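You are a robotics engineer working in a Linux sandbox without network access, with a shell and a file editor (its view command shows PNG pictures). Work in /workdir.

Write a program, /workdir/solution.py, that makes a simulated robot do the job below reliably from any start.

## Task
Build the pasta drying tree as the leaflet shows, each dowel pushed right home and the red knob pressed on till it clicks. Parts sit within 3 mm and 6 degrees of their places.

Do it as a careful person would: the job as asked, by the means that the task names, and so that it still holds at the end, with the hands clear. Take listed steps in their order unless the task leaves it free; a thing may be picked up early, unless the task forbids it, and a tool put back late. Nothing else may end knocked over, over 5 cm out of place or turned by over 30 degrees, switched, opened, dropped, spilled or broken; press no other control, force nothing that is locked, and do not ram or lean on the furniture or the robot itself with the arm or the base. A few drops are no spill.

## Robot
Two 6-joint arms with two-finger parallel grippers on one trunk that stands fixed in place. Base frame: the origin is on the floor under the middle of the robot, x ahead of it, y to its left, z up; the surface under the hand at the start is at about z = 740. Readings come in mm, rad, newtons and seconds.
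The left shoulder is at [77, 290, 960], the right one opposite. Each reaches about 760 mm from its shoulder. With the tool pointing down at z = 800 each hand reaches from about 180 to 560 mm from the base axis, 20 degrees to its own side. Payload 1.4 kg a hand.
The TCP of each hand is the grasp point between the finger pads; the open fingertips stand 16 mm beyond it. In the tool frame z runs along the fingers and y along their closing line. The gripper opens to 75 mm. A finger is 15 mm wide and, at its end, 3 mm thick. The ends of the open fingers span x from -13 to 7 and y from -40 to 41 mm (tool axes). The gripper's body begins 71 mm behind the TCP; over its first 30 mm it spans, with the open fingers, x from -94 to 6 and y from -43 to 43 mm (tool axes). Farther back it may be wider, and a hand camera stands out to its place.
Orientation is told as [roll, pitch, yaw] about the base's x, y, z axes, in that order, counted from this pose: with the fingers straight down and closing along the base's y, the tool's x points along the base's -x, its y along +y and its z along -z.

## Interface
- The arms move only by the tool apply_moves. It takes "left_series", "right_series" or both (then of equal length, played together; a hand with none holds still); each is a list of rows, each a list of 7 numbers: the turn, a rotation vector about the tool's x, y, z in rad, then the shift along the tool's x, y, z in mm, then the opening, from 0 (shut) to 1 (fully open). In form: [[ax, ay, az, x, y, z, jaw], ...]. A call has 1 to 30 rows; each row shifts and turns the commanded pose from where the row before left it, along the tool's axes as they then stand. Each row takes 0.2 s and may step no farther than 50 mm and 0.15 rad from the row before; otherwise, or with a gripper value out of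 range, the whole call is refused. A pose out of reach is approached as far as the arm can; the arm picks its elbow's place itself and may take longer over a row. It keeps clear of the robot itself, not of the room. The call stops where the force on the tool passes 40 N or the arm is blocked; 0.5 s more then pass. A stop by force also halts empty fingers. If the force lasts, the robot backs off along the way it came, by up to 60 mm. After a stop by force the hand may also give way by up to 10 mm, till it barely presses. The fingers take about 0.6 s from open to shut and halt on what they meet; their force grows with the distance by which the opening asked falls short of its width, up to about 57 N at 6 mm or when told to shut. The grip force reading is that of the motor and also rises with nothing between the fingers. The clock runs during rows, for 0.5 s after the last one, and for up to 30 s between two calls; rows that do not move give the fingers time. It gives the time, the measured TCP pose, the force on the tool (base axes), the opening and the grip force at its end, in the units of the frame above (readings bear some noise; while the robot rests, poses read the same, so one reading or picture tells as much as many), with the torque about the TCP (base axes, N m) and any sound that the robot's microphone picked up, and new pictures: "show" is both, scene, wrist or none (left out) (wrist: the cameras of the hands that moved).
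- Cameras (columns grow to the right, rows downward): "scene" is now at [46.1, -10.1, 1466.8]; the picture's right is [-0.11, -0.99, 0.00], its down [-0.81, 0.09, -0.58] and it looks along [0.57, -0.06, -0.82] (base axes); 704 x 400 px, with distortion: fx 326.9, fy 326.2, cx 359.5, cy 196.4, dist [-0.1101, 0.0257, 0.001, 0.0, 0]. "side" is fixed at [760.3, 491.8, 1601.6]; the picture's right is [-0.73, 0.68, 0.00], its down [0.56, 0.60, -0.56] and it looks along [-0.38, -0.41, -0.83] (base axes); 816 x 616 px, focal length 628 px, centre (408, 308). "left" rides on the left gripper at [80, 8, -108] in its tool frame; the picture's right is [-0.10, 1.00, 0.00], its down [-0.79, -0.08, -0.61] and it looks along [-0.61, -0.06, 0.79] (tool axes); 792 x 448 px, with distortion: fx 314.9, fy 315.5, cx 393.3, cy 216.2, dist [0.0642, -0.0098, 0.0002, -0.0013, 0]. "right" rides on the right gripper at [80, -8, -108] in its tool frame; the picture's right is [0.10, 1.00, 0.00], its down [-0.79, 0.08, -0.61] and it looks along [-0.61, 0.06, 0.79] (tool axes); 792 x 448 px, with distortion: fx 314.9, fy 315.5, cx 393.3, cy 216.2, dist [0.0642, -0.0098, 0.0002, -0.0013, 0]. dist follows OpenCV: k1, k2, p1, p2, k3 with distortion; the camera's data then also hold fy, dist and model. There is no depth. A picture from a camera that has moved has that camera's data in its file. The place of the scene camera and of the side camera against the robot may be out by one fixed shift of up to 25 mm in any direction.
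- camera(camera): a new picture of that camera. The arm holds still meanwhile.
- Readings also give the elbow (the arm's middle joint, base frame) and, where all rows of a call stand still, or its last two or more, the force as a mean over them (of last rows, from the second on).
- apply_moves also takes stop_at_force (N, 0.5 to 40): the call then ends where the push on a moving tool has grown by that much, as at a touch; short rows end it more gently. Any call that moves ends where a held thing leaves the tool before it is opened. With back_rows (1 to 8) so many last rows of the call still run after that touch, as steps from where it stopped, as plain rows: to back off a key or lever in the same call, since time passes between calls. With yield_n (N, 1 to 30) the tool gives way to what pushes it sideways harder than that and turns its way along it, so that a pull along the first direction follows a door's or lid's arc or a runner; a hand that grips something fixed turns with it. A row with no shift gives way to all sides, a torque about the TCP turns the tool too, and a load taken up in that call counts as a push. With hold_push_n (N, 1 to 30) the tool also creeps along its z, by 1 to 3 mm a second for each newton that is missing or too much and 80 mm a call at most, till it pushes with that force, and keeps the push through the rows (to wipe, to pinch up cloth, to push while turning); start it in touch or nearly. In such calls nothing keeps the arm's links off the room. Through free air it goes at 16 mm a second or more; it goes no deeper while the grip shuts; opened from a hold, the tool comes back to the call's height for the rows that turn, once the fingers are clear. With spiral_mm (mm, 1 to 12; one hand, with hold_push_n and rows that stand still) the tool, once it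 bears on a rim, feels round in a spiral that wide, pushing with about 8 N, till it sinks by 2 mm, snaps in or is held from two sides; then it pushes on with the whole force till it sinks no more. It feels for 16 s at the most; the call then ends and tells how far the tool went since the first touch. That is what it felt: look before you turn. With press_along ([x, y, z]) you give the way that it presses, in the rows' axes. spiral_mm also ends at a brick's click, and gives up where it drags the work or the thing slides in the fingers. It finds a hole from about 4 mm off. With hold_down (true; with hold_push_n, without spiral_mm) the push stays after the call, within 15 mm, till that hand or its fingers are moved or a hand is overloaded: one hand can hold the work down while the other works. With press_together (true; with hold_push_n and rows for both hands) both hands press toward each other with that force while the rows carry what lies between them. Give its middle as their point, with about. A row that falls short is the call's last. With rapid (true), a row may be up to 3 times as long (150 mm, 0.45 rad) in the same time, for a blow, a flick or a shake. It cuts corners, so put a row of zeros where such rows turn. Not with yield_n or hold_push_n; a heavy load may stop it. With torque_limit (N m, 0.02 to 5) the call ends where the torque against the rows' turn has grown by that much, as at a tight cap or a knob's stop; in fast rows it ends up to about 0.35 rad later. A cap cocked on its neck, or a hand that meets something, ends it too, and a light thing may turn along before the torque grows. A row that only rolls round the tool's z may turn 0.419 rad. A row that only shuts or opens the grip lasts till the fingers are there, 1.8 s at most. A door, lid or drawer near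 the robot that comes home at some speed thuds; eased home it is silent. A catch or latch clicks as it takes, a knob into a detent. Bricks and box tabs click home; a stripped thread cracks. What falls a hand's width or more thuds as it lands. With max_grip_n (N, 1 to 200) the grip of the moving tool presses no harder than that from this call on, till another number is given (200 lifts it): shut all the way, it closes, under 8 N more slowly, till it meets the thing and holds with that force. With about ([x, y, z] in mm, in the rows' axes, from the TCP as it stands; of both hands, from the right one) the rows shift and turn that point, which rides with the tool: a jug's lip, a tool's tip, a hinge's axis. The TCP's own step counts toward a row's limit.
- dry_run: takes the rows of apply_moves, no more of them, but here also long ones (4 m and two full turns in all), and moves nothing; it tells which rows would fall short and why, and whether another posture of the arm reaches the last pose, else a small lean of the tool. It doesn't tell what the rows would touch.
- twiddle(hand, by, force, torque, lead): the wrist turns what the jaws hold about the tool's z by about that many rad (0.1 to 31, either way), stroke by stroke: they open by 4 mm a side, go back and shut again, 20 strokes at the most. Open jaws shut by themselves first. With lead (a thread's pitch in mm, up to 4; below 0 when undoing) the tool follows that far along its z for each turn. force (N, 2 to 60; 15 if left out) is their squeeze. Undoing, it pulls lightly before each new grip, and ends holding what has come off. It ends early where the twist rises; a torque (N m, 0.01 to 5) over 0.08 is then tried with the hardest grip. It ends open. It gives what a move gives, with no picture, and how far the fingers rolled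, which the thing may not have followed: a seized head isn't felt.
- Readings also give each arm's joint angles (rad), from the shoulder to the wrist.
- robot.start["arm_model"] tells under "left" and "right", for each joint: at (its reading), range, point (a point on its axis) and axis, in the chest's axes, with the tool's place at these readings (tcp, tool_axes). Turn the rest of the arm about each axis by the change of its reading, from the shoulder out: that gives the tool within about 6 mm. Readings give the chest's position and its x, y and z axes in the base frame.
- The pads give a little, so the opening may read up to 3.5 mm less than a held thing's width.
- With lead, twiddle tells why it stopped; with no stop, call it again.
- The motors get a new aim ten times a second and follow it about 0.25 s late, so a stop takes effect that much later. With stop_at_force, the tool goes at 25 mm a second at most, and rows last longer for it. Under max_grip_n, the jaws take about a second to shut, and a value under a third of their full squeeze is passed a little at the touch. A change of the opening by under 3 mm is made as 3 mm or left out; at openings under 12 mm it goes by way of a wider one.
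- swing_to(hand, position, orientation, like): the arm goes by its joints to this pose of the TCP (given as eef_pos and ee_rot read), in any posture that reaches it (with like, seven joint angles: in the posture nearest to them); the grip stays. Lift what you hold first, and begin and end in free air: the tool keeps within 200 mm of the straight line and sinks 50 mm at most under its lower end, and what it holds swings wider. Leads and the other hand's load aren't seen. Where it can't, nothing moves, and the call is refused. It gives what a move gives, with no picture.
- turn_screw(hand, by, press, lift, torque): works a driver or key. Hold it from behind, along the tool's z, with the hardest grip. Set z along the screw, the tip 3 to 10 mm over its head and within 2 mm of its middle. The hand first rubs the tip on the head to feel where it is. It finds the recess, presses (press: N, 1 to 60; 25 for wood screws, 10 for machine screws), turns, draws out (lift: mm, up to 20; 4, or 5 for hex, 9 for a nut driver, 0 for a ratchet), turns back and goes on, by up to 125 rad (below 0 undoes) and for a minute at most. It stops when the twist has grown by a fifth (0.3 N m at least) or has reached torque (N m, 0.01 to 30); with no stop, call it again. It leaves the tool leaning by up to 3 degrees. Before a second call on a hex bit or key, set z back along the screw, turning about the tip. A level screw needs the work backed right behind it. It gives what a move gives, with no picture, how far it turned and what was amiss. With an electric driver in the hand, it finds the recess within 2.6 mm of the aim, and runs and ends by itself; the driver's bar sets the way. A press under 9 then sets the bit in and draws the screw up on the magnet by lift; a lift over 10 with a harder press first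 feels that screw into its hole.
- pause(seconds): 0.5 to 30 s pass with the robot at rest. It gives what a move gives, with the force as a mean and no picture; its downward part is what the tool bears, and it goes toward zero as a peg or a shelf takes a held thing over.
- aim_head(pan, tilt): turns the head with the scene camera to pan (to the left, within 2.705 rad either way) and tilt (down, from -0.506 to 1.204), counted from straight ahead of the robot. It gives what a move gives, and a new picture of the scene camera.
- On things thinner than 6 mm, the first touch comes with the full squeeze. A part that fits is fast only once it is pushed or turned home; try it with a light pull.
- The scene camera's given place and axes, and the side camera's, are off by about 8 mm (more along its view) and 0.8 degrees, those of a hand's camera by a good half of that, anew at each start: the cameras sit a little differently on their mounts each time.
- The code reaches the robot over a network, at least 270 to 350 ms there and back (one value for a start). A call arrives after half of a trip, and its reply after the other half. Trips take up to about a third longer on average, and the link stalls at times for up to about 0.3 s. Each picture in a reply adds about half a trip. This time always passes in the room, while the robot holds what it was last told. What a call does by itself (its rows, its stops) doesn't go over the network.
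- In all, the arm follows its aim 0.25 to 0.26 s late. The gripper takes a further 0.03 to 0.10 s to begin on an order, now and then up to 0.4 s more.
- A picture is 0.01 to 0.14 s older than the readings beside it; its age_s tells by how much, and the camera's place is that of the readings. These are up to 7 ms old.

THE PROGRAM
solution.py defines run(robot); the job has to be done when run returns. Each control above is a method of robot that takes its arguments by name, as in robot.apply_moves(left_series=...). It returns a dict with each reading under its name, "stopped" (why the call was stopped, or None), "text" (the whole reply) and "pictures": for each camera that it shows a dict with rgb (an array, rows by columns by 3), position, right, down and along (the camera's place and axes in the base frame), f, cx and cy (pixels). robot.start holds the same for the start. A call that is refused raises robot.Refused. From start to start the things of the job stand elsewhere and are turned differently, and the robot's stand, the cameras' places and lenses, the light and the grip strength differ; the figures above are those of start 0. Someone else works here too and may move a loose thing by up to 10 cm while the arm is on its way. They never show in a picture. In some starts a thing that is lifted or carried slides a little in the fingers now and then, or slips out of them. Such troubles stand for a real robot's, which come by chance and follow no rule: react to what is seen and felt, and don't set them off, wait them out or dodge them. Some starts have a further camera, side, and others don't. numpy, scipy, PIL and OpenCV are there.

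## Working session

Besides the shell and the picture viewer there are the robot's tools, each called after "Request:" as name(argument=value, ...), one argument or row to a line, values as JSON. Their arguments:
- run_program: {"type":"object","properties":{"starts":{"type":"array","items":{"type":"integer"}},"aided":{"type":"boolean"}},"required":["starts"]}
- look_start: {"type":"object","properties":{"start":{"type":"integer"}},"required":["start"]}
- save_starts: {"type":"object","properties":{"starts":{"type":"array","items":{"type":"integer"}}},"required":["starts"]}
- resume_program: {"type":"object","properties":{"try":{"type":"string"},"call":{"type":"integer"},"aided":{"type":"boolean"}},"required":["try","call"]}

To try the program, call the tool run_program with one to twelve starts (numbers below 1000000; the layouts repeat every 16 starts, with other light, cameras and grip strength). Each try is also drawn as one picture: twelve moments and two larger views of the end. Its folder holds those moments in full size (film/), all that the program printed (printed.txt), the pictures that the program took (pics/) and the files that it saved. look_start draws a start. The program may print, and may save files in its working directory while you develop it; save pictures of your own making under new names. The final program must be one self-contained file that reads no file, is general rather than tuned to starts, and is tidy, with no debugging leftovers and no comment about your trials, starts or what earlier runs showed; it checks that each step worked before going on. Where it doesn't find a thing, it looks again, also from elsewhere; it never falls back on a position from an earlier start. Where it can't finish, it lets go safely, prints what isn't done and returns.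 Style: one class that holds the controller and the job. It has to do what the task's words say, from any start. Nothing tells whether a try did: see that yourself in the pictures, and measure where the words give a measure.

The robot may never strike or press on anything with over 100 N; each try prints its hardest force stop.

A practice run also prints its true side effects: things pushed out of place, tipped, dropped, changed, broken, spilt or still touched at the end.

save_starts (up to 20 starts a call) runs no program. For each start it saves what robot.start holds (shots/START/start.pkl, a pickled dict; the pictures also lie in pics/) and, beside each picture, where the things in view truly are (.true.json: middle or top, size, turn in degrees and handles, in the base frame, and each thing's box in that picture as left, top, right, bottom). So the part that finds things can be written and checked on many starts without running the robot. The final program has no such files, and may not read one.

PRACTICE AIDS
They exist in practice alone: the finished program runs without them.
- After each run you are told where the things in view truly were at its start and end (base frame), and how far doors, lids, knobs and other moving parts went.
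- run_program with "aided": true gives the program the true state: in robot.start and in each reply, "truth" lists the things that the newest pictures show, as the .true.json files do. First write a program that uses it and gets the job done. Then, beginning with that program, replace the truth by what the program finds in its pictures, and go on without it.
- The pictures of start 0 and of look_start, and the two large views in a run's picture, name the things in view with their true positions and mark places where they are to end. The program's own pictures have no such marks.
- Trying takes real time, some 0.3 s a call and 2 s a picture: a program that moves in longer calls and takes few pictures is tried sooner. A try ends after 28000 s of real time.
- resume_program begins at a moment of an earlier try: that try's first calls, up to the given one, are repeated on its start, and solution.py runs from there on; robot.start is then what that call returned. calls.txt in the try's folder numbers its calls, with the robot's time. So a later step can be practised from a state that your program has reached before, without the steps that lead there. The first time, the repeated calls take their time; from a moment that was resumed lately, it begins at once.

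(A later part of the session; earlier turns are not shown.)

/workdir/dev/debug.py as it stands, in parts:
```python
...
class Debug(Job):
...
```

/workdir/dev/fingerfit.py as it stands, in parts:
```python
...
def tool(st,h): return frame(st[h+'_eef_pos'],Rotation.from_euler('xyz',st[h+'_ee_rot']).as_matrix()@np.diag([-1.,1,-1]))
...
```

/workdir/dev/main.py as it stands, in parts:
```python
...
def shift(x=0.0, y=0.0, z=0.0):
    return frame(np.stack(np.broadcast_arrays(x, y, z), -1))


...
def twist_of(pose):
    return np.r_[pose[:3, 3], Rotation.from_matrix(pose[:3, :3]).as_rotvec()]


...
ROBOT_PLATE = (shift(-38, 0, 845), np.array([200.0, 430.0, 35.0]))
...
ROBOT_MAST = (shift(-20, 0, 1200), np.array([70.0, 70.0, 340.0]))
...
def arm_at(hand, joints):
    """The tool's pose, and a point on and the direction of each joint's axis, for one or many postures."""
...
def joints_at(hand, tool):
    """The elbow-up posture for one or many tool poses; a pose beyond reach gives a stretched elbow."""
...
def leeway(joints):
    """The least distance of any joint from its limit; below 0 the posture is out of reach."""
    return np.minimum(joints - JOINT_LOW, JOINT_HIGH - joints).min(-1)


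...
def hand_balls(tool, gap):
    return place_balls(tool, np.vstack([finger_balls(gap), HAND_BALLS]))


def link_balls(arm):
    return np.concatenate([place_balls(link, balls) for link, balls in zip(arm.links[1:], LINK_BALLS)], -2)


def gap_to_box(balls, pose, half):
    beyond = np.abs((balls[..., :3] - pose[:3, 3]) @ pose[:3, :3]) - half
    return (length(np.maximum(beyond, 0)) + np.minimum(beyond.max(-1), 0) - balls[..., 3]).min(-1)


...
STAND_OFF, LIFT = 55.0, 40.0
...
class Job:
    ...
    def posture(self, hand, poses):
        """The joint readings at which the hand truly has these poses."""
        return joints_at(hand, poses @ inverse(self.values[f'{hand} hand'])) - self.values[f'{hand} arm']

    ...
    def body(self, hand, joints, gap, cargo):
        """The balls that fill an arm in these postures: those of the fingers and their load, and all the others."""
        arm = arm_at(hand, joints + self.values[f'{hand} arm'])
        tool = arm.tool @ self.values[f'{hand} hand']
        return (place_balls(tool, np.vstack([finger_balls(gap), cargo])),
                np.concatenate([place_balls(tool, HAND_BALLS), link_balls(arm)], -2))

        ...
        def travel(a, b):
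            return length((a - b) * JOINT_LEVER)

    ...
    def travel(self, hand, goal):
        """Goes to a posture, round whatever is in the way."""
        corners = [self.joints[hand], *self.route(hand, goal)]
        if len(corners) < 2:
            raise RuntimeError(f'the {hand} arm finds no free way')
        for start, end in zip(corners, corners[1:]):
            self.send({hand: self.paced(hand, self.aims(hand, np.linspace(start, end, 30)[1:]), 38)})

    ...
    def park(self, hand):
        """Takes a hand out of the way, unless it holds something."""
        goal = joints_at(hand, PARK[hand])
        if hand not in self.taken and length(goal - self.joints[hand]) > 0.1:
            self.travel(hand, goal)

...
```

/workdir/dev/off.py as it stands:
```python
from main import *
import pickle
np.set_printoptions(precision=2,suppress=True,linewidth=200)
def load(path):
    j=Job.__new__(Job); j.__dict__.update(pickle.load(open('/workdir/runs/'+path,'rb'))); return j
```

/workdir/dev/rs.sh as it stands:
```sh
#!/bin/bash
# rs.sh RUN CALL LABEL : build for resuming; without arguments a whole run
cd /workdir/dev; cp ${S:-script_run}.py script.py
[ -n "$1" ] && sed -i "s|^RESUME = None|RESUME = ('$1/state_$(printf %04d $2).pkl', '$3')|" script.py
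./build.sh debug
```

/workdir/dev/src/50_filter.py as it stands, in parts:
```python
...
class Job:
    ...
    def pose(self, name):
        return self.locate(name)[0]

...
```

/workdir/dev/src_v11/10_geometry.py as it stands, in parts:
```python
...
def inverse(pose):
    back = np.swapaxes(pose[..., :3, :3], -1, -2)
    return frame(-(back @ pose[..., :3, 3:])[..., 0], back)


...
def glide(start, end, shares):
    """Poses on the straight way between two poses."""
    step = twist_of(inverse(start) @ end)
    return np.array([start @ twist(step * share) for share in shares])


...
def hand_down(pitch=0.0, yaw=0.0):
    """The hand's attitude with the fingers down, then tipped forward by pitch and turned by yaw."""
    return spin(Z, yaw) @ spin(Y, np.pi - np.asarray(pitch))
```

```bash
cd /workdir/dev; cat src/20_robot.py src/85_job.py; cat script_short.py script_run.py; cat debug.py; cat fk.sh
```

```text
# ---------------------------------------------------------------------------------------------- the robot

HANDS = ('left', 'right')
OTHER = {'left': 'right', 'right': 'left'}
SHOULDER = {'left': np.array([60.0, 300.0, 960.0]), 'right': np.array([60.0, -300.0, 960.0])}
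HIP, UPPER_ARM, FOREARM, CRANK, WRIST = 20.0, 264.0, 252.3, 0.2402, 74.0
WRIST_TO_TCP = np.array([44.0, 0.0, 166.3])
JOINT_LOW = np.array([-2.3, -1.45, 0.5, -1.5, -1.3, -2.0])
JOINT_HIGH = np.array([2.3, 2.0, 2.9, 1.5, 1.3, 2.0])
JOINT_STIFFNESS = np.array([80.0, 80.0, 80.0, 10.0, 10.0, 10.0]) * 1000   # N mm per rad
JOINT_FRICTION = np.array([2.5, 3.5, 3.5, 3.0, 3.0, 3.0]) / 1000          # rad by which a joint trails its aim
JOINT_LEVER = np.array([450.0, 450.0, 350.0, 250.0, 200.0, 150.0])        # mm of travel per rad, roughly
STRETCHED = 0.7                                                           # an elbow this straight has 10 mm of reach left
FULL_GAP = 75.0
ARM_GUARD = 26.0                                                          # the robot keeps its arms this far apart
PARK = {'left': shift(200, 480, 1000) @ hand_down(0.2, 0.9), 'right': shift(200, -480, 1000) @ hand_down(0.2, -0.9)}
ROBOT_PLATE = (shift(-38, 0, 845), np.array([200.0, 430.0, 35.0]))
ARM_FOOT = np.array([62.0, 62.0, 60.0])
ROBOT_MAST = (shift(-20, 0, 1200), np.array([70.0, 70.0, 340.0]))

# The left finger in the tool frame, with y counted from the pad: cross sections, and the edges that its camera sees.
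FINGER_SECTIONS = ([(6.3, -0.9, 17), (6.3, 2.3, 17), (-3, -0.6, 17), (-3, 2.3, 17)],
                   [(6.3, 0.9, -13), (6.3, 7.5, -13), (-30, 0.8, -13), (-30, 7.5, -13)],
                   [(6.4, 3.7, -62), (6.4, 24, -52), (6.4, 24, -62), (-75, 3.7, -62), (-75, 24, -62)])
FINGER_EDGES = (((6.3, -0.69, 13.8), (6.38, 2.81, -45.3)), ((-6.2, -0.37, 12.6), (-36.8, 1.23, -20.9)),
                ((6.1, 2.86, 13.1), (6.19, 7.0, -10.1)), ((6.22, 8.32, -14.9), (6.53, 22.8, -50.0)))
# Balls (x, y, z, radius) that fill one finger, and the rest of the hand with its camera.
FINGER_BALLS = np.array([(2, 1, 12.5, 4.5), (-1, 2, 3, 8), (-3, 4, -12, 10), (-20, 4, -13, 9), (-7, 8, -33, 14),
                         (-35, 8, -35, 14), (-10, 12, -52, 16), (-40, 12, -54, 16)], float)
HAND_BALLS = np.array([(x, y, -86, 27) for x in (-70, -44, -18) for y in (-32, 0, 32)]
                      + [(-44, 0, -128, 38), (-44, 0, -166, 42), (82, 0, -115, 25), (35, 0, -118, 22)], float)
# Balls that fill the upper arm, the forearm and the wrist with its motor, each in the frame of its link.
LINK_BALLS = (np.array([(0, 0, 106, 45), (0, 0, 185, 45)], float),
              np.array([(0, 0, 0, 55), (0, 0, 63, 48), (0, 0, 126, 42), (0, 0, 189, 40)], float),
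              np.array([(0, 0, 0, 45), (-62, 0, 48, 36), (-62, 0, 74, 38)], float))


def arm_at(hand, joints):
    """The tool's pose, and a point on and the direction of each joint's axis, for one or many postures."""
    swing, shoulder, elbow, nod, wag, roll = np.moveaxis(joints, -1, 0)
    links = [frame(SHOULDER[hand]) @ spin(Z, swing)]
    links.append(links[-1] @ shift(x=HIP) @ spin(Y, shoulder))
    links.append(links[-1] @ shift(z=UPPER_ARM) @ spin(Y, elbow - CRANK))
    links.append(links[-1] @ shift(z=FOREARM) @ spin(Y, nod + CRANK))
    links.append(links[-1] @ shift(z=WRIST) @ spin(X, wag))
    links.append(links[-1] @ spin(Z, roll))
    return Box(tool=links[-1] @ frame(WRIST_TO_TCP), links=links, points=np.stack([link[..., :3, 3] for link in links], -2),
               axes=np.stack([link[..., :3, k] for link, k in zip(links, (2, 1, 1, 1, 0, 2))], -2))


def joints_at(hand, tool):
    """The elbow-up posture for one or many tool poses; a pose beyond reach gives a stretched elbow."""
    wrist = carry(tool, -WRIST_TO_TCP) - SHOULDER[hand]
    swing = heading(wrist)
    axes = spin(Z, -swing) @ tool
    pitch = np.arctan2(axes[..., 0, 2], axes[..., 2, 2]) % (2 * np.pi)
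    out = length(wrist[..., :2]) - HIP - WRIST * np.sin(pitch)
    up = wrist[..., 2] - WRIST * np.cos(pitch)
    bend = np.arccos(np.clip((out ** 2 + up ** 2 - UPPER_ARM ** 2 - FOREARM ** 2) / (2 * UPPER_ARM * FOREARM), -1, 1))
    shoulder = np.arctan2(out, up) - np.arctan2(FOREARM * np.sin(bend), UPPER_ARM + FOREARM * np.cos(bend))
    return np.stack([swing, shoulder, bend + CRANK, pitch - shoulder - bend - CRANK,
                     -np.arcsin(np.clip(axes[..., 1, 2], -1, 1)), np.arctan2(axes[..., 1, 0], axes[..., 1, 1])], -1)


def leeway(joints):
    """The least distance of any joint from its limit; below 0 the posture is out of reach."""
    return np.minimum(joints - JOINT_LOW, JOINT_HIGH - joints).min(-1)


def strain(joints):
    """A cost that prefers postures with a straight wrist and room to spare."""
    return 0.6 * joints[..., 4] ** 2 + 0.25 * joints[..., 5] ** 2 + 12 * np.clip(0.2 - leeway(joints), 0, None)


def place_balls(pose, balls):
    centres = carry(pose, balls[:, :3])
    return np.concatenate([centres, np.broadcast_to(balls[:, 3:], centres.shape[:-1] + (1,))], -1)


def finger_balls(gap):
    return np.vstack([(FINGER_BALLS + (0, gap / 2, 0, 0)) * (1, side, 1, 1) for side in (-1, 1)])


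def hand_balls(tool, gap):
    return place_balls(tool, np.vstack([finger_balls(gap), HAND_BALLS]))


def link_balls(arm):
    return np.concatenate([place_balls(link, balls) for link, balls in zip(arm.links[1:], LINK_BALLS)], -2)


def gap_to_box(balls, pose, half):
    beyond = np.abs((balls[..., :3] - pose[:3, 3]) @ pose[:3, :3]) - half
    return (length(np.maximum(beyond, 0)) + np.minimum(beyond.max(-1), 0) - balls[..., 3]).min(-1)


def gap_to_balls(balls, others):
    square = (balls[..., :3] ** 2).sum(-1)[..., None] + (others[:, :3] ** 2).sum(-1) - 2 * balls[..., :3] @ others[:, :3].T
    return (np.sqrt(np.maximum(square, 0)) - balls[..., 3:] - others[:, 3]).min((-1, -2))


    # ------------------------------------------------------------------------------------------ the steps

    def check_parts(self):
        """Makes sure from close by which part is which, before anything is moved. Each gets another look in its turn."""
        for name in POSTS + BARS:
            self.make_sure(name)
        self.unchecked.update(('cross', *POSTS))

    def choose_site(self):
        """Picks where the tree is to stand: handy for both arms, clear of the fixed things, with few parts in the way."""
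        for name in ('cross', *POSTS, 'knob', 'foot'):
            if name == 'foot' or name not in self.things():
                self.make_sure(name)
        sites = np.column_stack(mesh(np.arange(360, 451, 10), np.arange(-140, 11, 10))).astype(float)
        middles = np.array([[[*site, TABLE, 0]] for site in sites])
        layout = self.layout()
        fixed = {name: pose for name, pose in layout.items() if name in ('rack', 'leaflet', *DOWELS)}
        costs = length((sites - BEST_SITE) / (30, 45)) ** 2 + np.clip(SITE_RADIUS - self.clearance(middles, fixed), 0, None) / 3
        for name, distance in KEEP_OFF.items():
            costs += 0.4 * (length(sites - layout[name][:2, 3]) < distance)
        self.site = sites[np.argmin(costs)]

    def clear_site(self, *but):
        """Moves the loose parts that are in the tree's way or would be out of reach once it stands, and fallen dowels.

        A dowel that the tree shields from both hands is left till the tree has turned on.
        """
        for name in [name for name in self.loose() if name not in BARS + but]:
            pose = self.pose(name)
            if name in DOWELS and (self.racked(pose) or self.is_shielded(name)):
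                continue
            near = length(carry(pose, KINDS[name].balls[:, :3])[:, :2] - self.site).min() < KEEP_OFF.get(name, SITE_RADIUS)
            if near or name in self.dropped.intersection(DOWELS) or not self.is_handy(name, pose):
                self.put_aside(name)

    def is_shielded(self, dowel):
        self.make_sure(dowel)
        return self.plan(dowel, self.pose(dowel)[None], grips=MOVING_GRIPS[dowel][0]) is None

    def lay_foot(self):
        """Clears the site and lays the foot bar on it."""
        self.choose_site()
        self.clear_site()
        turns = np.arange(0, 360, 10) * DEGREE
        goals = shift(*self.site, TABLE) @ spin(Z, turns)
        if self.clearance(place_balls(goals, FOOT.balls), self.layout('foot')).max() < 20:
            self.put_aside('cross')
        room = self.clearance(place_balls(goals, FOOT.balls), self.layout('foot'))
        costs = np.where(room > 15, np.clip(50 - room, 0, None) / 25 + 0.5 * np.cos(turns - PUSH_HEADING) ** 2, np.inf)
        plan = self.fetch('foot', goals, costs=costs[:, None])
        self.set_down(plan.hand, goals[plan.goal])

    def add_part(self, name):
        if HOLDER in self.taken:
            self.release_tree()
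        self.glance()
        self.make_sure('foot')
        if name == 'cross' and name in self.loose() and length(self.pose('foot')[:2, 3] - self.site) > 25:
            self.lay_foot()
        self.clear_site(name)
        costs = 0.0
        if name == 'drilled':
            holes = self.pose('plain') @ JOINS[name].seats @ MOUTHS[0]
            costs = 0.3 * np.abs(wrapped(heading(holes[:, :3, 2]) - PUSH_HEADING))[:, None]
        self.mount(name, JOINS[name], costs)

    def steps(self):
        steps = [('finding the parts', self.get_ready), ('telling the parts apart', self.check_parts), ('the foot bar', self.lay_foot)]
        steps += [(f'the {KINDS[name].label}', partial(self.add_part, name)) for name in ('cross', *POSTS)]
        steps += [(f'dowel {hole + 1}', partial(self.add_dowel, hole)) for hole in range(8)]
        return steps + [('the knob', partial(self.add_part, 'knob'))]

    def give_back(self, hand):
        """Lets go of a thing where that is safe: on the table, in its joint, or back where it was taken from."""
        name, join = self.taken[hand].name, self.taken[hand].join
        miss = self.miss(name, join.base, self.seats[name]) if join else np.full(6, np.inf)
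        entered = join.depth - miss[2] if length(miss[:2]) < 6 else -np.inf
        if not self.holds(hand):
            self.dropped.add(name)
        if self.parents[name] != f'{hand} hand':
            self.let_go(hand)
        elif self.riders(name) != [name]:
            self.release_tree()
        elif join and (entered > 11 or not self.holds(hand)):
            self.lodge(name, join, join.depth - (entered if self.holds(hand) else 7))
            self.let_go(hand)
            self.lost.update(self.follow([name], *HANDS))
        elif not self.holds(hand):
            self.hang(name, None)
            self.lost.add(name)
            self.let_go(hand)
        else:
            if entered > -30:
                self.taken[hand].join = None
                self.advance(hand, (entered + 35) * (self.pose(join.base) @ self.seats[name])[:3, 2])
            self.park(OTHER[hand])
            self.set_down(hand, self.taken[hand].origin)

    def recover(self):
        """Frees both hands after a failed step, and looks anew where everything is."""
        self.relax()
        for hand in (PUSHER, HOLDER):
            if hand in self.taken:
                self.give_back(hand)
            self.withdraw(hand)
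        self.unchecked.update(self.loose())
        self.survey()
        for name in self.dropped.intersection(self.loose()):
            self.inspect(name)

    def attempt(self, label, step):
        for tried in range(TRIES):
            try:
                if tried:
                    self.recover()
                step()
                return True
            except Exception as trouble:
                print(f'Trouble with {label}: {trouble}')
        return False

    def finish(self, hand):
        """Leaves a hand empty and clear of the work."""
        if hand in self.taken:
            self.relax()
            self.give_back(hand)
            self.withdraw(hand)
        self.park(hand)

    def run(self):
        steps = self.steps()
        for number, (label, step) in enumerate(steps):
            if not self.attempt(label, step):
                print('Not done: ' + ', '.join(label for label, _ in steps[number:]) + '.')
                break
        for hand in (PUSHER, HOLDER):
            self.attempt(f'clearing the {hand} hand', partial(self.finish, hand))

MAXFAIL = 0
RESUME = None
def run(robot):
    j = Debug(robot, RESUME and RESUME[0])
    steps = j.steps()[:6]
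    if RESUME:
        label = RESUME[1].lstrip('!'); j.fails = 0
        steps = steps[[l for l, _ in steps].index(label):]
    j.steps = lambda: steps
    try:
        j.run()
    except SystemExit:
        pass
MAXFAIL = 5
RESUME = None
def run(robot):
    j = Debug(robot, RESUME and RESUME[0])
    if RESUME:
        label = RESUME[1].lstrip('!'); j.fails = 0
        steps = j.steps(); steps = steps[[l for l, _ in steps].index(label):]
        if RESUME[1][0] == '!':
            steps = [('recover', lambda: Job.recover(j))] + steps
        j.steps = lambda: steps
    try:
        j.run()
    except SystemExit:
        pass

import pickle, time, traceback, resource
np.set_printoptions(precision=2, suppress=True, linewidth=200)
TRUE = {'pegged foot bar': 'foot', 'cross bar': 'cross', 'plain post': 'plain', 'drilled post': 'drilled', 'top knob': 'knob'}


class Spy:
    def __init__(s, robot, job):
        s.robot, s.job, s.start, s.calls, s.Refused, s.pics = robot, job, robot.start, 0, robot.Refused, []
        s.truth, s.clock = robot.start.get('truth'), 0

    def __getattr__(s, name):
        def call(**k):
            r = getattr(s.robot, name)(**k)
            s.calls += 1
            s.clock = r.get('clock', s.clock)
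            if r.get('truth'):
                s.truth = r['truth']
            for cam, p in r.get('pictures', {}).items():
                s.pics.append((s.calls, cam))
                if False:
                    pickle.dump(dict(picture=p, truth=r.get('truth'), state=s.job.state()), open(f'pic_{s.job.base + s.calls:04d}_{cam}.pkl', 'wb'))
            if r.get('stopped') or any(w in r.get('text', '').lower() for w in ('sound', 'click', 'thud', 'heard', 'short')):
                s.job.note('TEXT', [l for l in r['text'].split('\n') if not l.startswith(('left_', 'right_', 'chest', 'head', 'clock', 'left joints', 'right joints'))])
            return r
        return call


class Debug(Job):
    def __init__(s, robot, path=None):
        s.file, s.base = open('notes.txt', 'w'), 0
        if path:
            s.robot = Spy(robot, s); s.restore('/workdir/runs/' + path)
        else:
            super().__init__(Spy(robot, s))

    def state(s):
        return {k: v for k, v in s.__dict__.items() if k not in ('robot', 'file', 'recover', 'steps')}

    def checkpoint(s, tag):
        if not hasattr(s, 'aim'): return
        state = s.state(); state['base'] = s.base + s.robot.calls
        pickle.dump(state, open(f'state_{state["base"]:04d}.pkl', 'wb'))
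        s.note('CHECKPOINT', tag)

    def restore(s, path):
        s.__dict__.update(pickle.load(open(path, 'rb')))

    def note(s, *a):
        print(f'[{s.base + s.robot.calls} {s.robot.clock:.0f}s]', *a, file=s.file, flush=True)

    def support(s, name, sights):
        v = s.sup[name] = super().support(name, sights)
        return v

    def see(s, views, names=None):
        t = time.time(); s.sup = {}
        n = s.base + s.robot.calls; s.count = s.count + 1 if s.__dict__.get('seen_at') == n else 1; s.seen_at = n
        packed = [{**vars(v), 'tone': None, 'image': cv2.imencode('.png', np.clip(v.image + 0.5, 0, 255).astype(np.uint8), [16, 1])[1]} for v in views]
        pickle.dump(dict(state=s.state(), views=packed, names=names, truth=s.robot.truth), open(f'see_{n:04d}_{s.count}.pkl', 'wb'))
        seen = super().see(views, names)
        s.note('see', ''.join(v.camera[0] for v in views), ' '.join(f'{n.replace("dowel ", "d")}={100*v:.0f}' for n, v in sorted(s.sup.items())),
               'MISSED' * any(v <= FOUND for v in seen.values()), *[n.replace('dowel ', 'd') for n in seen if seen[n] <= FOUND], f'{time.time() - t:.1f}s')
        return seen

    def follow(s, names, *cameras):
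        s.asked = names; before = {n: s.values[n] for n in names}
        missing = super().follow(names, *cameras); s.asked = None
        for n in names:
            d = twist_of(inverse(before[n]) @ s.values[n])
            if length(d * (1, 1, 1, 80, 80, 0)) > 5 and s.parents[n]:
                s.note('SLID', n, d[:3].round(1), np.degrees(d[3:]).round(1), f'{s.sup.get(n, -1):.2f}')
        return missing

    def refit(s, name, views):
        s.merits = []; t = time.time(); v = super().refit(name, views)
        s.note('refit', name, f'{v:.2f} merit', ' '.join(f'{100*m:.0f}' for m in s.merits), f'{time.time() - t:.1f}s')
        return v

    def merit(s, sights):
        s.__dict__.setdefault('merits', []).append(Job.merit(sights)); return s.merits[-1]

    def tow(s, name):
        s.note('TOW', name); super().tow(name); s.note('true', [t for t in s.robot.truth or [] if TRUE.get(t['name']) == name])

    def miss(s, name, base, place):
        m = super().miss(name, base, place)
        if name in DOWELS:
            R = (s.pose(base) @ place)[:3, :3]; U = np.c_[Z, np.cross(R[:, 2], Z), R[:, 2]].T @ R
        else:
            U = np.eye(3)
        text = f'miss {name} {(U @ m[:3]).round(1)} {np.degrees(U @ m[3:]).round(1)}'
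        if text != s.__dict__.get('said'):
            s.note(text); s.said = text
        return m

    def attempt(s, label, step):
        s.note('STEP', label); s.checkpoint(label); t = time.time()
        def traced(f):
            def g():
                try:
                    f()
                except Exception as e:
                    s.fails = s.__dict__.get('fails', 0) + 1
                    s.note('FAIL', label, repr(e), ' < '.join(f'{x.name}:{x.lineno}' for x in traceback.extract_tb(e.__traceback__)[:0:-1][:7]))
                    s.checkpoint('failed')
                    if s.fails > MAXFAIL or not isinstance(e, RuntimeError):
                        raise SystemExit
                    raise
            return g
        s.recover = traced(lambda: Job.recover(s))
        ok = super().attempt(label, traced(step))
        del s.recover
        s.note('DONE', label, ok, f'{time.time() - t:.0f}s real', f'{time.process_time():.0f}s cpu', f'{resource.getrusage(0).ru_maxrss // 1024}MB')
        return ok

    def take_hold(s, name, plan):
        g = plan.grip
        d = f'p{np.degrees(np.arcsin(-g[2,2])):.0f}@{g[2,3]:.0f}' if name in DOWELS else f'p{np.degrees(np.arccos(-g[2,2])):.0f} {g[:3,3].round()}'
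        s.note('GRIP', name, plan.hand, d, f'cost {plan.cost:.1f}')
        super().take_hold(name, plan)
        s.note('gap', s.gap[plan.hand])

    def lean(s, postures, point, forces, brief=False):
        super().lean(postures, point, forces, brief)
        if any(length(f) for f in forces.values()):
            s.note('lean', ' '.join(f'{h} {length(f):.0f} felt {s.force[h] @ unit(f + 1e-9):.0f} err {np.abs(s.aim[h] - s.joints[h]).max():.2f}' for h, f in forces.items()))

    def feel(s, name, base):
        z = super().feel(name, base)
        s.note('true', s.depth(name, base))
        return z

    def depth(s, name, base):
        T = s.robot.truth or []
        post = [t for t in T if t['name'] == 'drilled post']
        if name in DOWELS and post:
            mine = carry(s.pose(name), DOWEL.middle)
            d = min((t for t in T if t['name'] == 'dowel'), key=lambda t: length(t['centre'] - mine), default=None)
            return d and f"r {length((np.array(d['centre']) - post[0]['centre'])[:2]):.1f} tilt {d['tilt']} post {post[0]['centre']} {post[0]['tilt']}"
        return s.true(name, base)

    def true(s, name, base='foot'):
        T = {TRUE.get(t['name']): t for t in s.robot.truth or []}
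        if name in T and base in T:
            return f"{np.array(T[name]['centre']) - T[base]['centre']} z{T[name]['foot_top_z']} yaw{T[name]['yaw'] - T[base]['yaw']} tilt{T[name]['tilt']}"

    def errors(s):
        out = []
        for t in s.robot.truth or []:
            name = TRUE.get(t['name'])
            if name in s.things():
                P = s.pose(name); c = carry(P, np.array([0, 0, t['size'][2] / 2]))
                out.append(f"{name} {c - t['centre']} {wrapped(np.degrees(heading(P[:3, 0])) - t['yaw'], 360 if name == 'drilled' else 180):.1f} tilt{t['tilt']}")
        s.note('errors', ' | '.join(out))


exec(open('/workdir/dev/script.py').read())
#!/bin/bash
export OMP_NUM_THREADS=1 OPENBLAS_NUM_THREADS=1
echo "$@" | tr ' ' '\n' | xargs -P2 -n1 timeout 500 python3 fake.py | grep -v '^Not done' | sort -n
```

```bash
cd /workdir/dev; cat ../runs/059_start148/printed.txt; S=script_short ./rs.sh; wc -l ../solution.py; cat fake.py
```

```text
Trouble with the cross bar: the robot cut a move short
Trouble with the cross bar: the robot cut a move short
Trouble with the cross bar: the robot cut a move short
Trouble with the cross bar: the robot cut a move short
Trouble with the cross bar: the robot cut a move short
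Trouble with the cross bar: the robot cut a move short
Not done: the cross bar, the plain post, the drilled post, dowel 1, dowel 2, dowel 3, dowel 4, dowel 5, dowel 6, dowel 7, dowel 8, the knob.
2383 ../solution.py
"""planning-only simulation with perfect knowledge"""
import sys,time,traceback
from off import *
from lay import truth
TRUE = {'pegged foot bar': 'foot', 'cross bar': 'cross', 'plain post': 'plain', 'drilled post': 'drilled', 'top knob': 'knob','dowel rest':'rack'}
class Fake(Job):
    def __init__(s,n,seed=None):
        start=pickle.load(open(f'/workdir/shots/{n}/start.pkl','rb'))
        super().__init__(Box(start=start)); s.n=n; s.log=[]; s.rng=np.random.default_rng(seed or 0); s.seed=seed
        k=0; T=truth(n)
        for t in T:
            name=TRUE.get(t['name']); P=shift(*t['centre'][:2],TABLE)@spin(Z,t['yaw']*DEGREE)
            if t['name']=='dowel': name=DOWELS[k]; k+=1; P=P@shift(-95,0,21)@LAID
            if name: s.put(name,None,P,spread(1,1)); s.lost.discard(name)
        x0=min(t['centre'][0] for t in T)-60; s.table=ConvexHull([(x0,-600),(x0,600),(x0+700,600),(x0+700,-600)]).equations
        R=s.pose('rack'); s.put('leaflet',None,shift(R[0,3]+215,R[1,3]-30,TABLE),spread(1,1)); s.lost.discard('leaflet')
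        if seed:
            for h in HANDS: s.values[h+' arm']=s.rng.normal(0,1.5*DEGREE,6)
    def scene_view(s,start):
        v=view_of('scene',start['pictures']['scene']); s.values['neck']=v.given; return v
    def get_ready(s):
        for h in HANDS: s.park(h)
    def send(s,ways,**o):
        for h,w in ways.items():
            s.aim[h]=w[-1]; s.joints[h]=w[-1]-s.trim[h]
            s.gap[h]=s.jaw[h] if h not in s.taken or s.jaw[h]>0 else s.taken[h].plan.width-1
        return {'text':''}
    def nudge(s,h,p,t=0): s.slide(h,p)
    def confirm(s,*a): pass
    def loosen(s,*a): pass
    def pin(s,*a): pass
    def is_home(s,*a): return True
    def ground(s,name,pose): s.uproot(name,None); s.values[name]=pose
    def survey(s): pass
    def glance(s): pass
    def follow(s,*a): return []
    def inspect(s,name): s.unchecked.discard(name)
    def watch(s,*a,**k):
        ok=super().watch(*a,**k)
        if not ok: s.log.append('NOWATCH')
        return ok
    def enter(s,hand,name,join): s.slide(hand,s.holding(hand,s.pose(join.base)@s.seats[name]@shift(z=join.depth-4)))
    def feel(s,*a): return 0
    def press(s,hand,name,join):
        s.slide(hand,s.holding(hand,s.pose(join.base)@s.seats[name])); s.joints[hand]=s.posture(hand,s.holding(hand,s.pose(join.base)@s.seats[name])); s.hang(name,join.base); return 10
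    def click(s,hand,name,join,forces): s.press(hand,name,join)
    def take_hold(s,name,plan):
        g=plan.grip; 
        if name in DOWELS: d=f'p{np.degrees(np.arcsin(-g[2,2])):.0f}@{g[2,3]:.0f}'
        else: d=f'p{np.degrees(np.arccos(-g[2,2])):.0f}'
        s.log.append(f'{name.replace("dowel ","d")}:{plan.hand[0]}{d}c{plan.cost:.1f}' if not (name=='drilled' and s.parents[name]) else f'T{d}')
        super().take_hold(name,plan)
    def tow(s,name):
        P=s.pose(name); s.log.append('TOW '+name); super().tow(name); s.lost.discard(name)
        s.values[name]=shift(-25,0,0)@P@spin(Z,0.6*(1 if max(HANDS,key=lambda h:s.pose(h+' hand')[0,3])=='left' else -1))
    def attempt(s,label,step):
        try: step(); return True
        except RuntimeError as e:
            s.log.append(f'FAIL {label}: {e}'); s.tb=traceback.format_exc(); return False
if __name__=='__main__':
    for n in map(int,sys.argv[1:]):
        t=time.time(); j=Fake(n%16,n//16); 
        try: j.run()
        except Exception: j.log.append(traceback.format_exc()[-100:].replace('\n',' '))
        print(n,j.site,f'{time.time()-t:.0f}s',' '.join(j.log),flush=True)
```

Request:
run_program(
  starts=[148],
  aided=true,
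)

```text
start 148: the program ran to its end; ended at 200 s after 99 calls; force stops 0; side effects: none; picture: runs/060_start148/film.png
truly, at the start (base frame, mm): pegged foot bar middle [643.0, -41.0, 768.0], turned 90.0 degrees; cross bar middle [238.0, 52.0, 755.0], turned -178.0 degrees; plain post middle [414.0, -80.0, 800.0], turned 30.0 degrees; drilled post middle [319.0, -350.0, 828.0], turned -95.0 degrees; dowel middle [216.0, 374.0, 761.0], turned -96.0 degrees; dowel middle [256.0, 370.0, 761.0], turned -96.0 degrees; dowel middle [295.0, 366.0, 761.0], turned -96.0 degrees; dowel middle [335.0, 362.0, 761.0], turned -96.0 degrees; dowel middle [375.0, 358.0, 761.0], turned -96.0 degrees; dowel middle [415.0, 354.0, 761.0], turned -96.0 degrees; dowel middle [455.0, 350.0, 761.0], turned -96.0 degrees; dowel middle [494.0, 346.0, 761.0], turned -96.0 degrees; top knob middle [301.0, -256.0, 758.0], turned -10.0 degrees; dowel rest middle [355.0, 360.0, 751.0], turned -96.0 degrees
truly, at the end (base frame, mm): pegged foot bar middle [412.0, -44.0, 768.0], turned 122.0 degrees; cross bar middle [238.0, 52.0, 755.0], turned -178.0 degrees; plain post middle [433.0, -271.0, 800.0], turned 2.0 degrees; drilled post middle [319.0, -350.0, 828.0], turned -95.0 degrees; dowel middle [216.0, 374.0, 761.0], turned -96.0 degrees; dowel middle [256.0, 370.0, 761.0], turned -96.0 degrees; dowel middle [295.0, 366.0, 761.0], turned -96.0 degrees; dowel middle [335.0, 362.0, 761.0], turned -96.0 degrees; dowel middle [375.0, 358.0, 761.0], turned -96.0 degrees; dowel middle [415.0, 354.0, 761.0], turned -96.0 degrees; dowel middle [455.0, 350.0, 761.0], turned -96.0 degrees; dowel middle [494.0, 346.0, 761.0], turned -96.0 degrees; top knob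 middle [439.0, -393.0, 758.0], turned -9.0 degrees; dowel rest middle [355.0, 360.0, 751.0], turned -96.0 degrees
```

```bash
cd /workdir/dev; cp solution_v11.py ../solution.py; grep -v ' see ' ../runs/060_start148/notes.txt | tail -30; tail -22 ../runs/060_start148/notes.txt | cut -c1-250; tail -12 ../runs/060_start148/calls.txt | cut -c1-250; cat off.py
```

```text
[11 18s] STEP telling the parts apart
[11 18s] CHECKPOINT telling the parts apart
[19 48s] DONE telling the parts apart True 20s real 12s cpu 231MB
[19 48s] STEP the foot bar
[19 48s] CHECKPOINT the foot bar
[22 58s] GRIP plain right p16 [-1.  0. 68.] cost 0.3
[30 73s] miss right hand [ 1.8 -0.9  0.5] [0.1 0.1 0.1]
[31 74s] gap 39.2
[34 78s] refit plain 0.99 merit 82 0.1s
[36 81s] refit plain 0.99 merit 80 0.1s
[39 86s] refit plain 0.97 merit 79 0.1s
[45 96s] GRIP knob right p5 [-0.  0. 26.] cost 0.4
[52 109s] miss right hand [ 1.2 -0.1 -0.2] [0.  0.3 0.1]
[53 111s] gap 29.0
[55 113s] refit knob 1.00 merit 74 78 0.2s
[58 120s] refit knob 1.00 merit 77 0.1s
[62 126s] refit knob 1.00 merit 80 0.1s
[65 130s] GRIP foot right p38 [ 0.  3. 50.] cost 1.5
[74 146s] miss right hand [-3.5  0.7 -0.6] [-0.4 -0.1  0.1]
[75 148s] gap 23.8
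[79 152s] refit foot 1.00 merit 77 0.2s
[82 158s] refit foot 1.00 merit 82 0.2s
[86 164s] refit foot 1.00 merit 79 0.1s
[89 168s] DONE the foot bar True 94s real 25s cpu 231MB
[89 168s] STEP the cross bar
[89 168s] CHECKPOINT the cross bar
[94 183s] GRIP cross right p0 [-0. 46. 23.] cost 1.9
[99 200s] TEXT ["right hand out of reach, approached as far as the arm can: row 2 (row 2: the arm would meet the robot's body; short by 13.0 mm and 0.0 rad)"]
[99 200s] FAIL the cross bar RuntimeError('the robot cut a move short') send:1325 < slide:1355 < take_hold:1666 < take_hold:2334 < pick_up:1711 < fetch:1852 < bring:1976
[99 200s] CHECKPOINT failed
[65 130s] GRIP foot right p38 [ 0.  3. 50.] cost 1.5
[68 137s] see r foot=100  0.2s
[70 140s] see r foot=100  0.2s
[74 146s] miss right hand [-3.5  0.7 -0.6] [-0.4 -0.1  0.1]
[75 148s] gap 23.8
[79 152s] see r   0.0s
[79 152s] refit foot 1.00 merit 77 0.2s
[82 158s] see r d1=97 d4=98 d6=99 d7=100 d8=100  0.3s
[82 158s] refit foot 1.00 merit 82 0.2s
[86 164s] see r d1=96 d4=100 d6=100 d7=100 d8=97  0.2s
[86 164s] refit foot 1.00 merit 79 0.1s
[89 168s] see r d1=98 d4=100 d6=99 d7=100 d8=100 foot=99  0.3s
[89 168s] DONE the foot bar True 94s real 25s cpu 231MB
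[89 168s] STEP the cross bar
[89 168s] CHECKPOINT the cross bar
[90 168s] see s cross=99 d1=100 d2=79 d3=60 d4=90 d5=72 d6=84 d7=70 d8=92 foot=93  0.5s
[94 183s] see l cross=100 d1=99 d4=100 d6=95 d7=94 d8=95 drilled=99 foot=99  0.4s
[94 183s] GRIP cross right p0 [-0. 46. 23.] cost 1.9
[98 198s] see r cross=100 d1=93 d6=95 foot=100  0.3s
[99 200s] TEXT ["right hand out of reach, approached as far as the arm can: row 2 (row 2: the arm would meet the robot's body; short by 13.0 mm and 0.0 rad)"]
[99 200s] FAIL the cross bar RuntimeError('the robot cut a move short') send:1325 < slide:1355 < take_hold:1666 < take_hold:2334 < pick_up:1711 < fetch:1852 < bring:1976
[99 200s] CHECKPOINT failed
88 168.2 s apply_moves
89 168.6 s camera
90 169.5 s camera
91 174.5 s apply_moves
92 178.0 s apply_moves
93 183.3 s apply_moves
94 183.6 s camera
95 189.4 s apply_moves
96 196.3 s apply_moves
97 197.9 s apply_moves
98 198.3 s camera
99 200.1 s apply_moves
from main import *
import pickle
np.set_printoptions(precision=2,suppress=True,linewidth=200)
def load(path):
    j=Job.__new__(Job); j.__dict__.update(pickle.load(open('/workdir/runs/'+path,'rb'))); return j
```

```bash
cd /workdir/dev; export OMP_NUM_THREADS=1; grep -h "robot's body" ../runs/*/notes.txt | wc -l; grep -l "robot's body" ../runs/*/notes.txt; cat > t12.py <<'E'
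from off import *
j=load('060_start148/state_0099.pkl')
h='right'
print('joints',j.joints[h],'aim',j.aim[h],'arm off',j.values[h+' arm'], twist_of(j.values[h+' hand']))
print('tool',j.pose(h+' hand'))
bad=j.bad_holds[-1]; print('hold',bad)
for z in (-STAND_OFF,-45,-35,-22,0):
    q=j.posture(h,bad@shift(z=z))
    a=arm_at(h,q)
    print(z,q.round(2),'tcp',a.tool[:3,3].round(), 'pts',a.points.round().tolist())
    ends,rest=j.body(h,q,j.gap[h],np.zeros((0,4)))
    whole=np.vstack([ends,rest])
    g=np.array([gap_to_box(b[None],*ROBOT_PLATE) for b in whole]); k=np.argsort(g)[:4]
    print('   plate',[(int(i),g[i].round(1),whole[i].round().tolist()) for i in k])
    g=np.array([gap_to_box(b[None],*ROBOT_MAST) for b in whole]); k=np.argsort(g)[:2]
    print('   mast',[(int(i),g[i].round(1),whole[i].round().tolist()) for i in k])
    w=np.vstack([hand_balls(a.tool,j.gap[h]),link_balls(a)])
    g=np.array([gap_to_box(b[None],*ROBOT_PLATE) for b in w]); k=np.argsort(g)[:4]
    print('   plate as read',[(int(i),g[i].round(1),w[i].round().tolist()) for i in k])
E
python3 t12.py
```

```text
3
../runs/040_start12/notes.txt
../runs/049_start52/notes.txt
../runs/060_start148/notes.txt
joints [ 1.23  0.84  1.23  0.96 -0.03 -0.33] aim [ 1.23  0.87  1.25  0.92 -0.03 -0.34] arm off [-0.03  0.01  0.01  0.08  0.03 -0.03] [ 2.57  0.12  2.06 -0.    0.01  0.  ]
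tool [[ -0.01  -1.     0.   229.34]
 [ -1.     0.01  -0.    84.11]
 [  0.    -0.    -1.   820.32]
 [  0.     0.     0.     1.  ]]
hold [[ -0.01  -1.    -0.   228.92]
 [ -1.     0.01   0.    88.05]
 [ -0.     0.    -1.   762.78]
 [  0.     0.     0.     1.  ]]
-55.0 [ 1.23  0.86  1.21  0.96 -0.03 -0.33] tcp [219. 120. 825.] pts [[60.0, -300.0, 960.0], [67.0, -281.0, 960.0], [133.0, -93.0, 1133.0], [215.0, 137.0, 1068.0], [218.0, 145.0, 995.0], [218.0, 145.0, 995.0]]
   plate [(14, np.float64(2.3), [180.0, 98.0, 870.0, 16.0]), (15, np.float64(2.5), [181.0, 128.0, 872.0, 16.0]), (12, np.float64(8.2), [184.0, 95.0, 851.0, 14.0]), (13, np.float64(8.4), [184.0, 123.0, 853.0, 14.0])]
   mast [(31, np.float64(38.9), [141.0, -94.0, 1130.0, 55.0]), (30, np.float64(60.4), [119.0, -150.0, 1079.0, 45.0])]
   plate as read [(14, np.float64(-8.6), [169.0, 125.0, 877.0, 16.0]), (15, np.float64(-8.1), [169.0, 154.0, 883.0, 16.0]), (12, np.float64(-2.5), [173.0, 124.0, 858.0, 14.0]), (13, np.float64(-2.4), [174.0, 151.0, 863.0, 14.0])]
-45 [ 1.23  0.87  1.23  0.93 -0.03 -0.33] tcp [219. 121. 815.] pts [[60.0, -300.0, 960.0], [67.0, -281.0, 960.0], [134.0, -91.0, 1130.0], [215.0, 137.0, 1058.0], [218.0, 145.0, 985.0], [218.0, 145.0, 985.0]]
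   plate [(14, np.float64(2.3), [180.0, 98.0, 860.0, 16.0]), (15, np.float64(2.5), [180.0, 128.0, 862.0, 16.0]), (12, np.float64(8.2), [184.0, 95.0, 841.0, 14.0]), (13, np.float64(8.4), [184.0, 123.0, 843.0, 14.0])]
   mast [(31, np.float64(39.2), [142.0, -92.0, 1128.0, 55.0]), (30, np.float64(59.7), [119.0, -148.0, 1077.0, 45.0])]
   plate as read [(14, np.float64(-8.6), [169.0, 125.0, 867.0, 16.0]), (15, np.float64(-8.5), [169.0, 154.0, 873.0, 16.0]), (12, np.float64(-2.5), [174.0, 124.0, 848.0, 14.0]), (13, np.float64(-2.4), [174.0, 152.0, 853.0, 14.0])]
-35 [ 1.23  0.89  1.24  0.9  -0.03 -0.33] tcp [219. 121. 805.] pts [[60.0, -300.0, 960.0], [67.0, -281.0, 960.0], [135.0, -88.0, 1127.0], [215.0, 138.0, 1048.0], [218.0, 145.0, 975.0], [218.0, 145.0, 975.0]]
   plate [(14, np.float64(2.2), [180.0, 98.0, 850.0, 16.0]), (15, np.float64(2.5), [180.0, 128.0, 852.0, 16.0]), (12, np.float64(8.2), [184.0, 95.0, 831.0, 14.0]), (13, np.float64(8.4), [184.0, 123.0, 833.0, 14.0])]
   mast [(31, np.float64(39.5), [143.0, -89.0, 1125.0, 55.0]), (30, np.float64(58.9), [120.0, -147.0, 1075.0, 45.0])]
   plate as read [(14, np.float64(-8.6), [169.0, 125.0, 857.0, 16.0]), (15, np.float64(-8.5), [170.0, 154.0, 863.0, 16.0]), (12, np.float64(-2.4), [174.0, 124.0, 838.0, 14.0]), (13, np.float64(-2.4), [174.0, 152.0, 843.0, 14.0])]
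-22 [ 1.23  0.91  1.26  0.87 -0.03 -0.33] tcp [219. 121. 792.] pts [[60.0, -300.0, 960.0], [67.0, -281.0, 960.0], [136.0, -85.0, 1123.0], [215.0, 138.0, 1035.0], [218.0, 146.0, 962.0], [218.0, 146.0, 962.0]]
   plate [(14, np.float64(2.2), [180.0, 98.0, 837.0, 16.0]), (15, np.float64(2.4), [180.0, 128.0, 839.0, 16.0]), (12, np.float64(8.2), [184.0, 95.0, 818.0, 14.0]), (24, np.float64(8.2), [197.0, 106.0, 871.0, 27.0])]
   mast [(31, np.float64(40.1), [144.0, -86.0, 1121.0, 55.0]), (30, np.float64(57.9), [121.0, -145.0, 1072.0, 45.0])]
   plate as read [(14, np.float64(-8.5), [170.0, 125.0, 844.0, 16.0]), (15, np.float64(-8.4), [170.0, 155.0, 850.0, 16.0]), (24, np.float64(-2.8), [186.0, 129.0, 879.0, 27.0]), (21, np.float64(-2.6), [186.0, 155.0, 882.0, 27.0])]
0 [ 1.23  0.94  1.28  0.81 -0.03 -0.33] tcp [219. 121. 770.] pts [[60.0, -300.0, 960.0], [67.0, -281.0, 960.0], [138.0, -80.0, 1115.0], [215.0, 138.0, 1013.0], [218.0, 146.0, 940.0], [218.0, 146.0, 940.0]]
   plate [(14, np.float64(2.2), [180.0, 98.0, 815.0, 16.0]), (15, np.float64(2.4), [180.0, 128.0, 817.0, 16.0]), (24, np.float64(8.2), [197.0, 106.0, 849.0, 27.0]), (21, np.float64(8.4), [197.0, 132.0, 849.0, 27.0])]
   mast [(31, np.float64(41.5), [146.0, -81.0, 1112.0, 55.0]), (30, np.float64(56.2), [122.0, -141.0, 1067.0, 45.0])]
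   plate as read [(14, np.float64(-8.4), [170.0, 126.0, 822.0, 16.0]), (15, np.float64(-8.3), [170.0, 155.0, 827.0, 16.0]), (24, np.float64(-2.7), [186.0, 130.0, 857.0, 27.0]), (21, np.float64(-2.6), [186.0, 155.0, 860.0, 27.0])]
```

```bash
cd /workdir/dev; cat > script_guard.py <<'E'

MAXFAIL = 0
RESUME = None
def run(robot):
    j = Debug(robot)
    out = []
    j.park('left')
    hand = 'right'
    for gap in (75.0, 40.0):
        j.jaw[hand] = gap
        j.travel(hand, joints_at(hand, shift(330, -60, 960) @ hand_down(0, 0.6)))
        here = arm_at(hand, j.aim[hand]).tool
        for y in (60, -150):
          for pitch in (-0.3, 0, 0.4):
            for yaw in (-1.0, -0.5, 0, 0.5, 1.0, 1.57, 2.1, 2.6):
              for z in (765, 800):
                a = shift(330, y, z) @ hand_down(pitch, yaw)
                b = shift(130, y, z) @ hand_down(pitch, yaw)
                q = joints_at(hand, glide(a, b, np.linspace(0, 1, 5)))
                if leeway(q).min() < 0.02 or (gap < 75 and (pitch or y > 0)):
                    continue
                tools = np.array([here, *glide(a, b, np.linspace(0, 1, 21))])
                steps = [twist_of(s).tolist() for s in inverse(tools[:-1]) @ tools[1:]]
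                try:
                    r = robot.dry_run(right_series=[[*s[3:], *s[:3], gap / 75] for s in steps])
                    out.append((gap, y, pitch, yaw, z, tools, r['text']))
                except Exception as e:
                    out.append((gap, y, pitch, yaw, z, tools, 'REFUSED ' + str(e)))
    pickle.dump(out, open('guard.pkl', 'wb'))
    j.park(hand)
E
S=script_guard ./rs.sh; sed -n 1,110p src/10_geometry.py | grep -n -A6 'def hand_down\|def glide\|def twist_of'
```

```text
52:def twist_of(pose):
53-    return np.r_[pose[:3, 3], Rotation.from_matrix(pose[:3, :3]).as_rotvec()]
54-
55-
56-def inverse(pose):
57-    back = np.swapaxes(pose[..., :3, :3], -1, -2)
58-    return frame(-(back @ pose[..., :3, 3:])[..., 0], back)
--
72:def glide(start, end, shares):
73-    """Poses on the straight way between two poses."""
74-    step = twist_of(inverse(start) @ end)
75-    return np.array([start @ twist(step * share) for share in shares])
76-
77-
78-def stands(pose):
--
106:def hand_down(pitch=0.0, yaw=0.0):
107-    """The hand's attitude with the fingers down, then tipped forward by pitch and turned by yaw."""
108-    return spin(Z, yaw) @ spin(Y, np.pi - np.asarray(pitch))
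109-
110-
```

Request:
run_program(
  starts=[148],
  aided=true,
)

```text
start 148: the program ran to its end; ended at 47 s after 92 calls; force stops 0; side effects: none; picture: runs/061_start148/film.png
truly, at the start (base frame, mm): pegged foot bar middle [643.0, -41.0, 768.0], turned 90.0 degrees; cross bar middle [238.0, 52.0, 755.0], turned -178.0 degrees; plain post middle [414.0, -80.0, 800.0], turned 30.0 degrees; drilled post middle [319.0, -350.0, 828.0], turned -95.0 degrees; dowel middle [216.0, 374.0, 761.0], turned -96.0 degrees; dowel middle [256.0, 370.0, 761.0], turned -96.0 degrees; dowel middle [295.0, 366.0, 761.0], turned -96.0 degrees; dowel middle [335.0, 362.0, 761.0], turned -96.0 degrees; dowel middle [375.0, 358.0, 761.0], turned -96.0 degrees; dowel middle [415.0, 354.0, 761.0], turned -96.0 degrees; dowel middle [455.0, 350.0, 761.0], turned -96.0 degrees; dowel middle [494.0, 346.0, 761.0], turned -96.0 degrees; top knob middle [301.0, -256.0, 758.0], turned -10.0 degrees; dowel rest middle [355.0, 360.0, 751.0], turned -96.0 degrees
truly, at the end (base frame, mm): pegged foot bar middle [643.0, -41.0, 768.0], turned 90.0 degrees; cross bar middle [238.0, 52.0, 755.0], turned -178.0 degrees; plain post middle [414.0, -80.0, 800.0], turned 30.0 degrees; drilled post middle [319.0, -350.0, 828.0], turned -95.0 degrees; dowel middle [216.0, 374.0, 761.0], turned -96.0 degrees; dowel middle [256.0, 370.0, 761.0], turned -96.0 degrees; dowel middle [295.0, 366.0, 761.0], turned -96.0 degrees; dowel middle [335.0, 362.0, 761.0], turned -96.0 degrees; dowel middle [375.0, 358.0, 761.0], turned -96.0 degrees; dowel middle [415.0, 354.0, 761.0], turned -96.0 degrees; dowel middle [455.0, 350.0, 761.0], turned -96.0 degrees; dowel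 middle [494.0, 346.0, 761.0], turned -96.0 degrees; top knob middle [301.0, -256.0, 758.0], turned -10.0 degrees; dowel rest middle [355.0, 360.0, 751.0], turned -96.0 degrees
```

```bash
cd /workdir/dev; cp solution_v11.py ../solution.py; export OMP_NUM_THREADS=1; cat > t13.py <<'E'
from off import *
out=pickle.load(open('/workdir/runs/061_start148/guard.pkl','rb'))
print(len(out))
for o in out[:3]: print(o[:5], o[6][:900])
E
python3 t13.py
```

```text
88
(75.0, 60, -0.3, -0.5, 765) right hand would fall short: row 16, 17, 18, 19, 20, 21 (row 16: the arm would meet the robot's body; short by 7.0 mm and 0.0 rad; no clear posture reaches the last pose from here)
(75.0, 60, -0.3, -0.5, 800) right hand would fall short: row 16, 17, 18, 19, 20, 21 (row 16: the arm would meet the robot's body; short by 11.0 mm and 0.0 rad; no clear posture reaches the last pose from here)
(75.0, 60, -0.3, 0, 765) right hand would fall short: row 18, 19, 20, 21 (row 18: the arm would meet the robot's body; short by 4.0 mm and 0.0 rad; no clear posture reaches the last pose from here)
```

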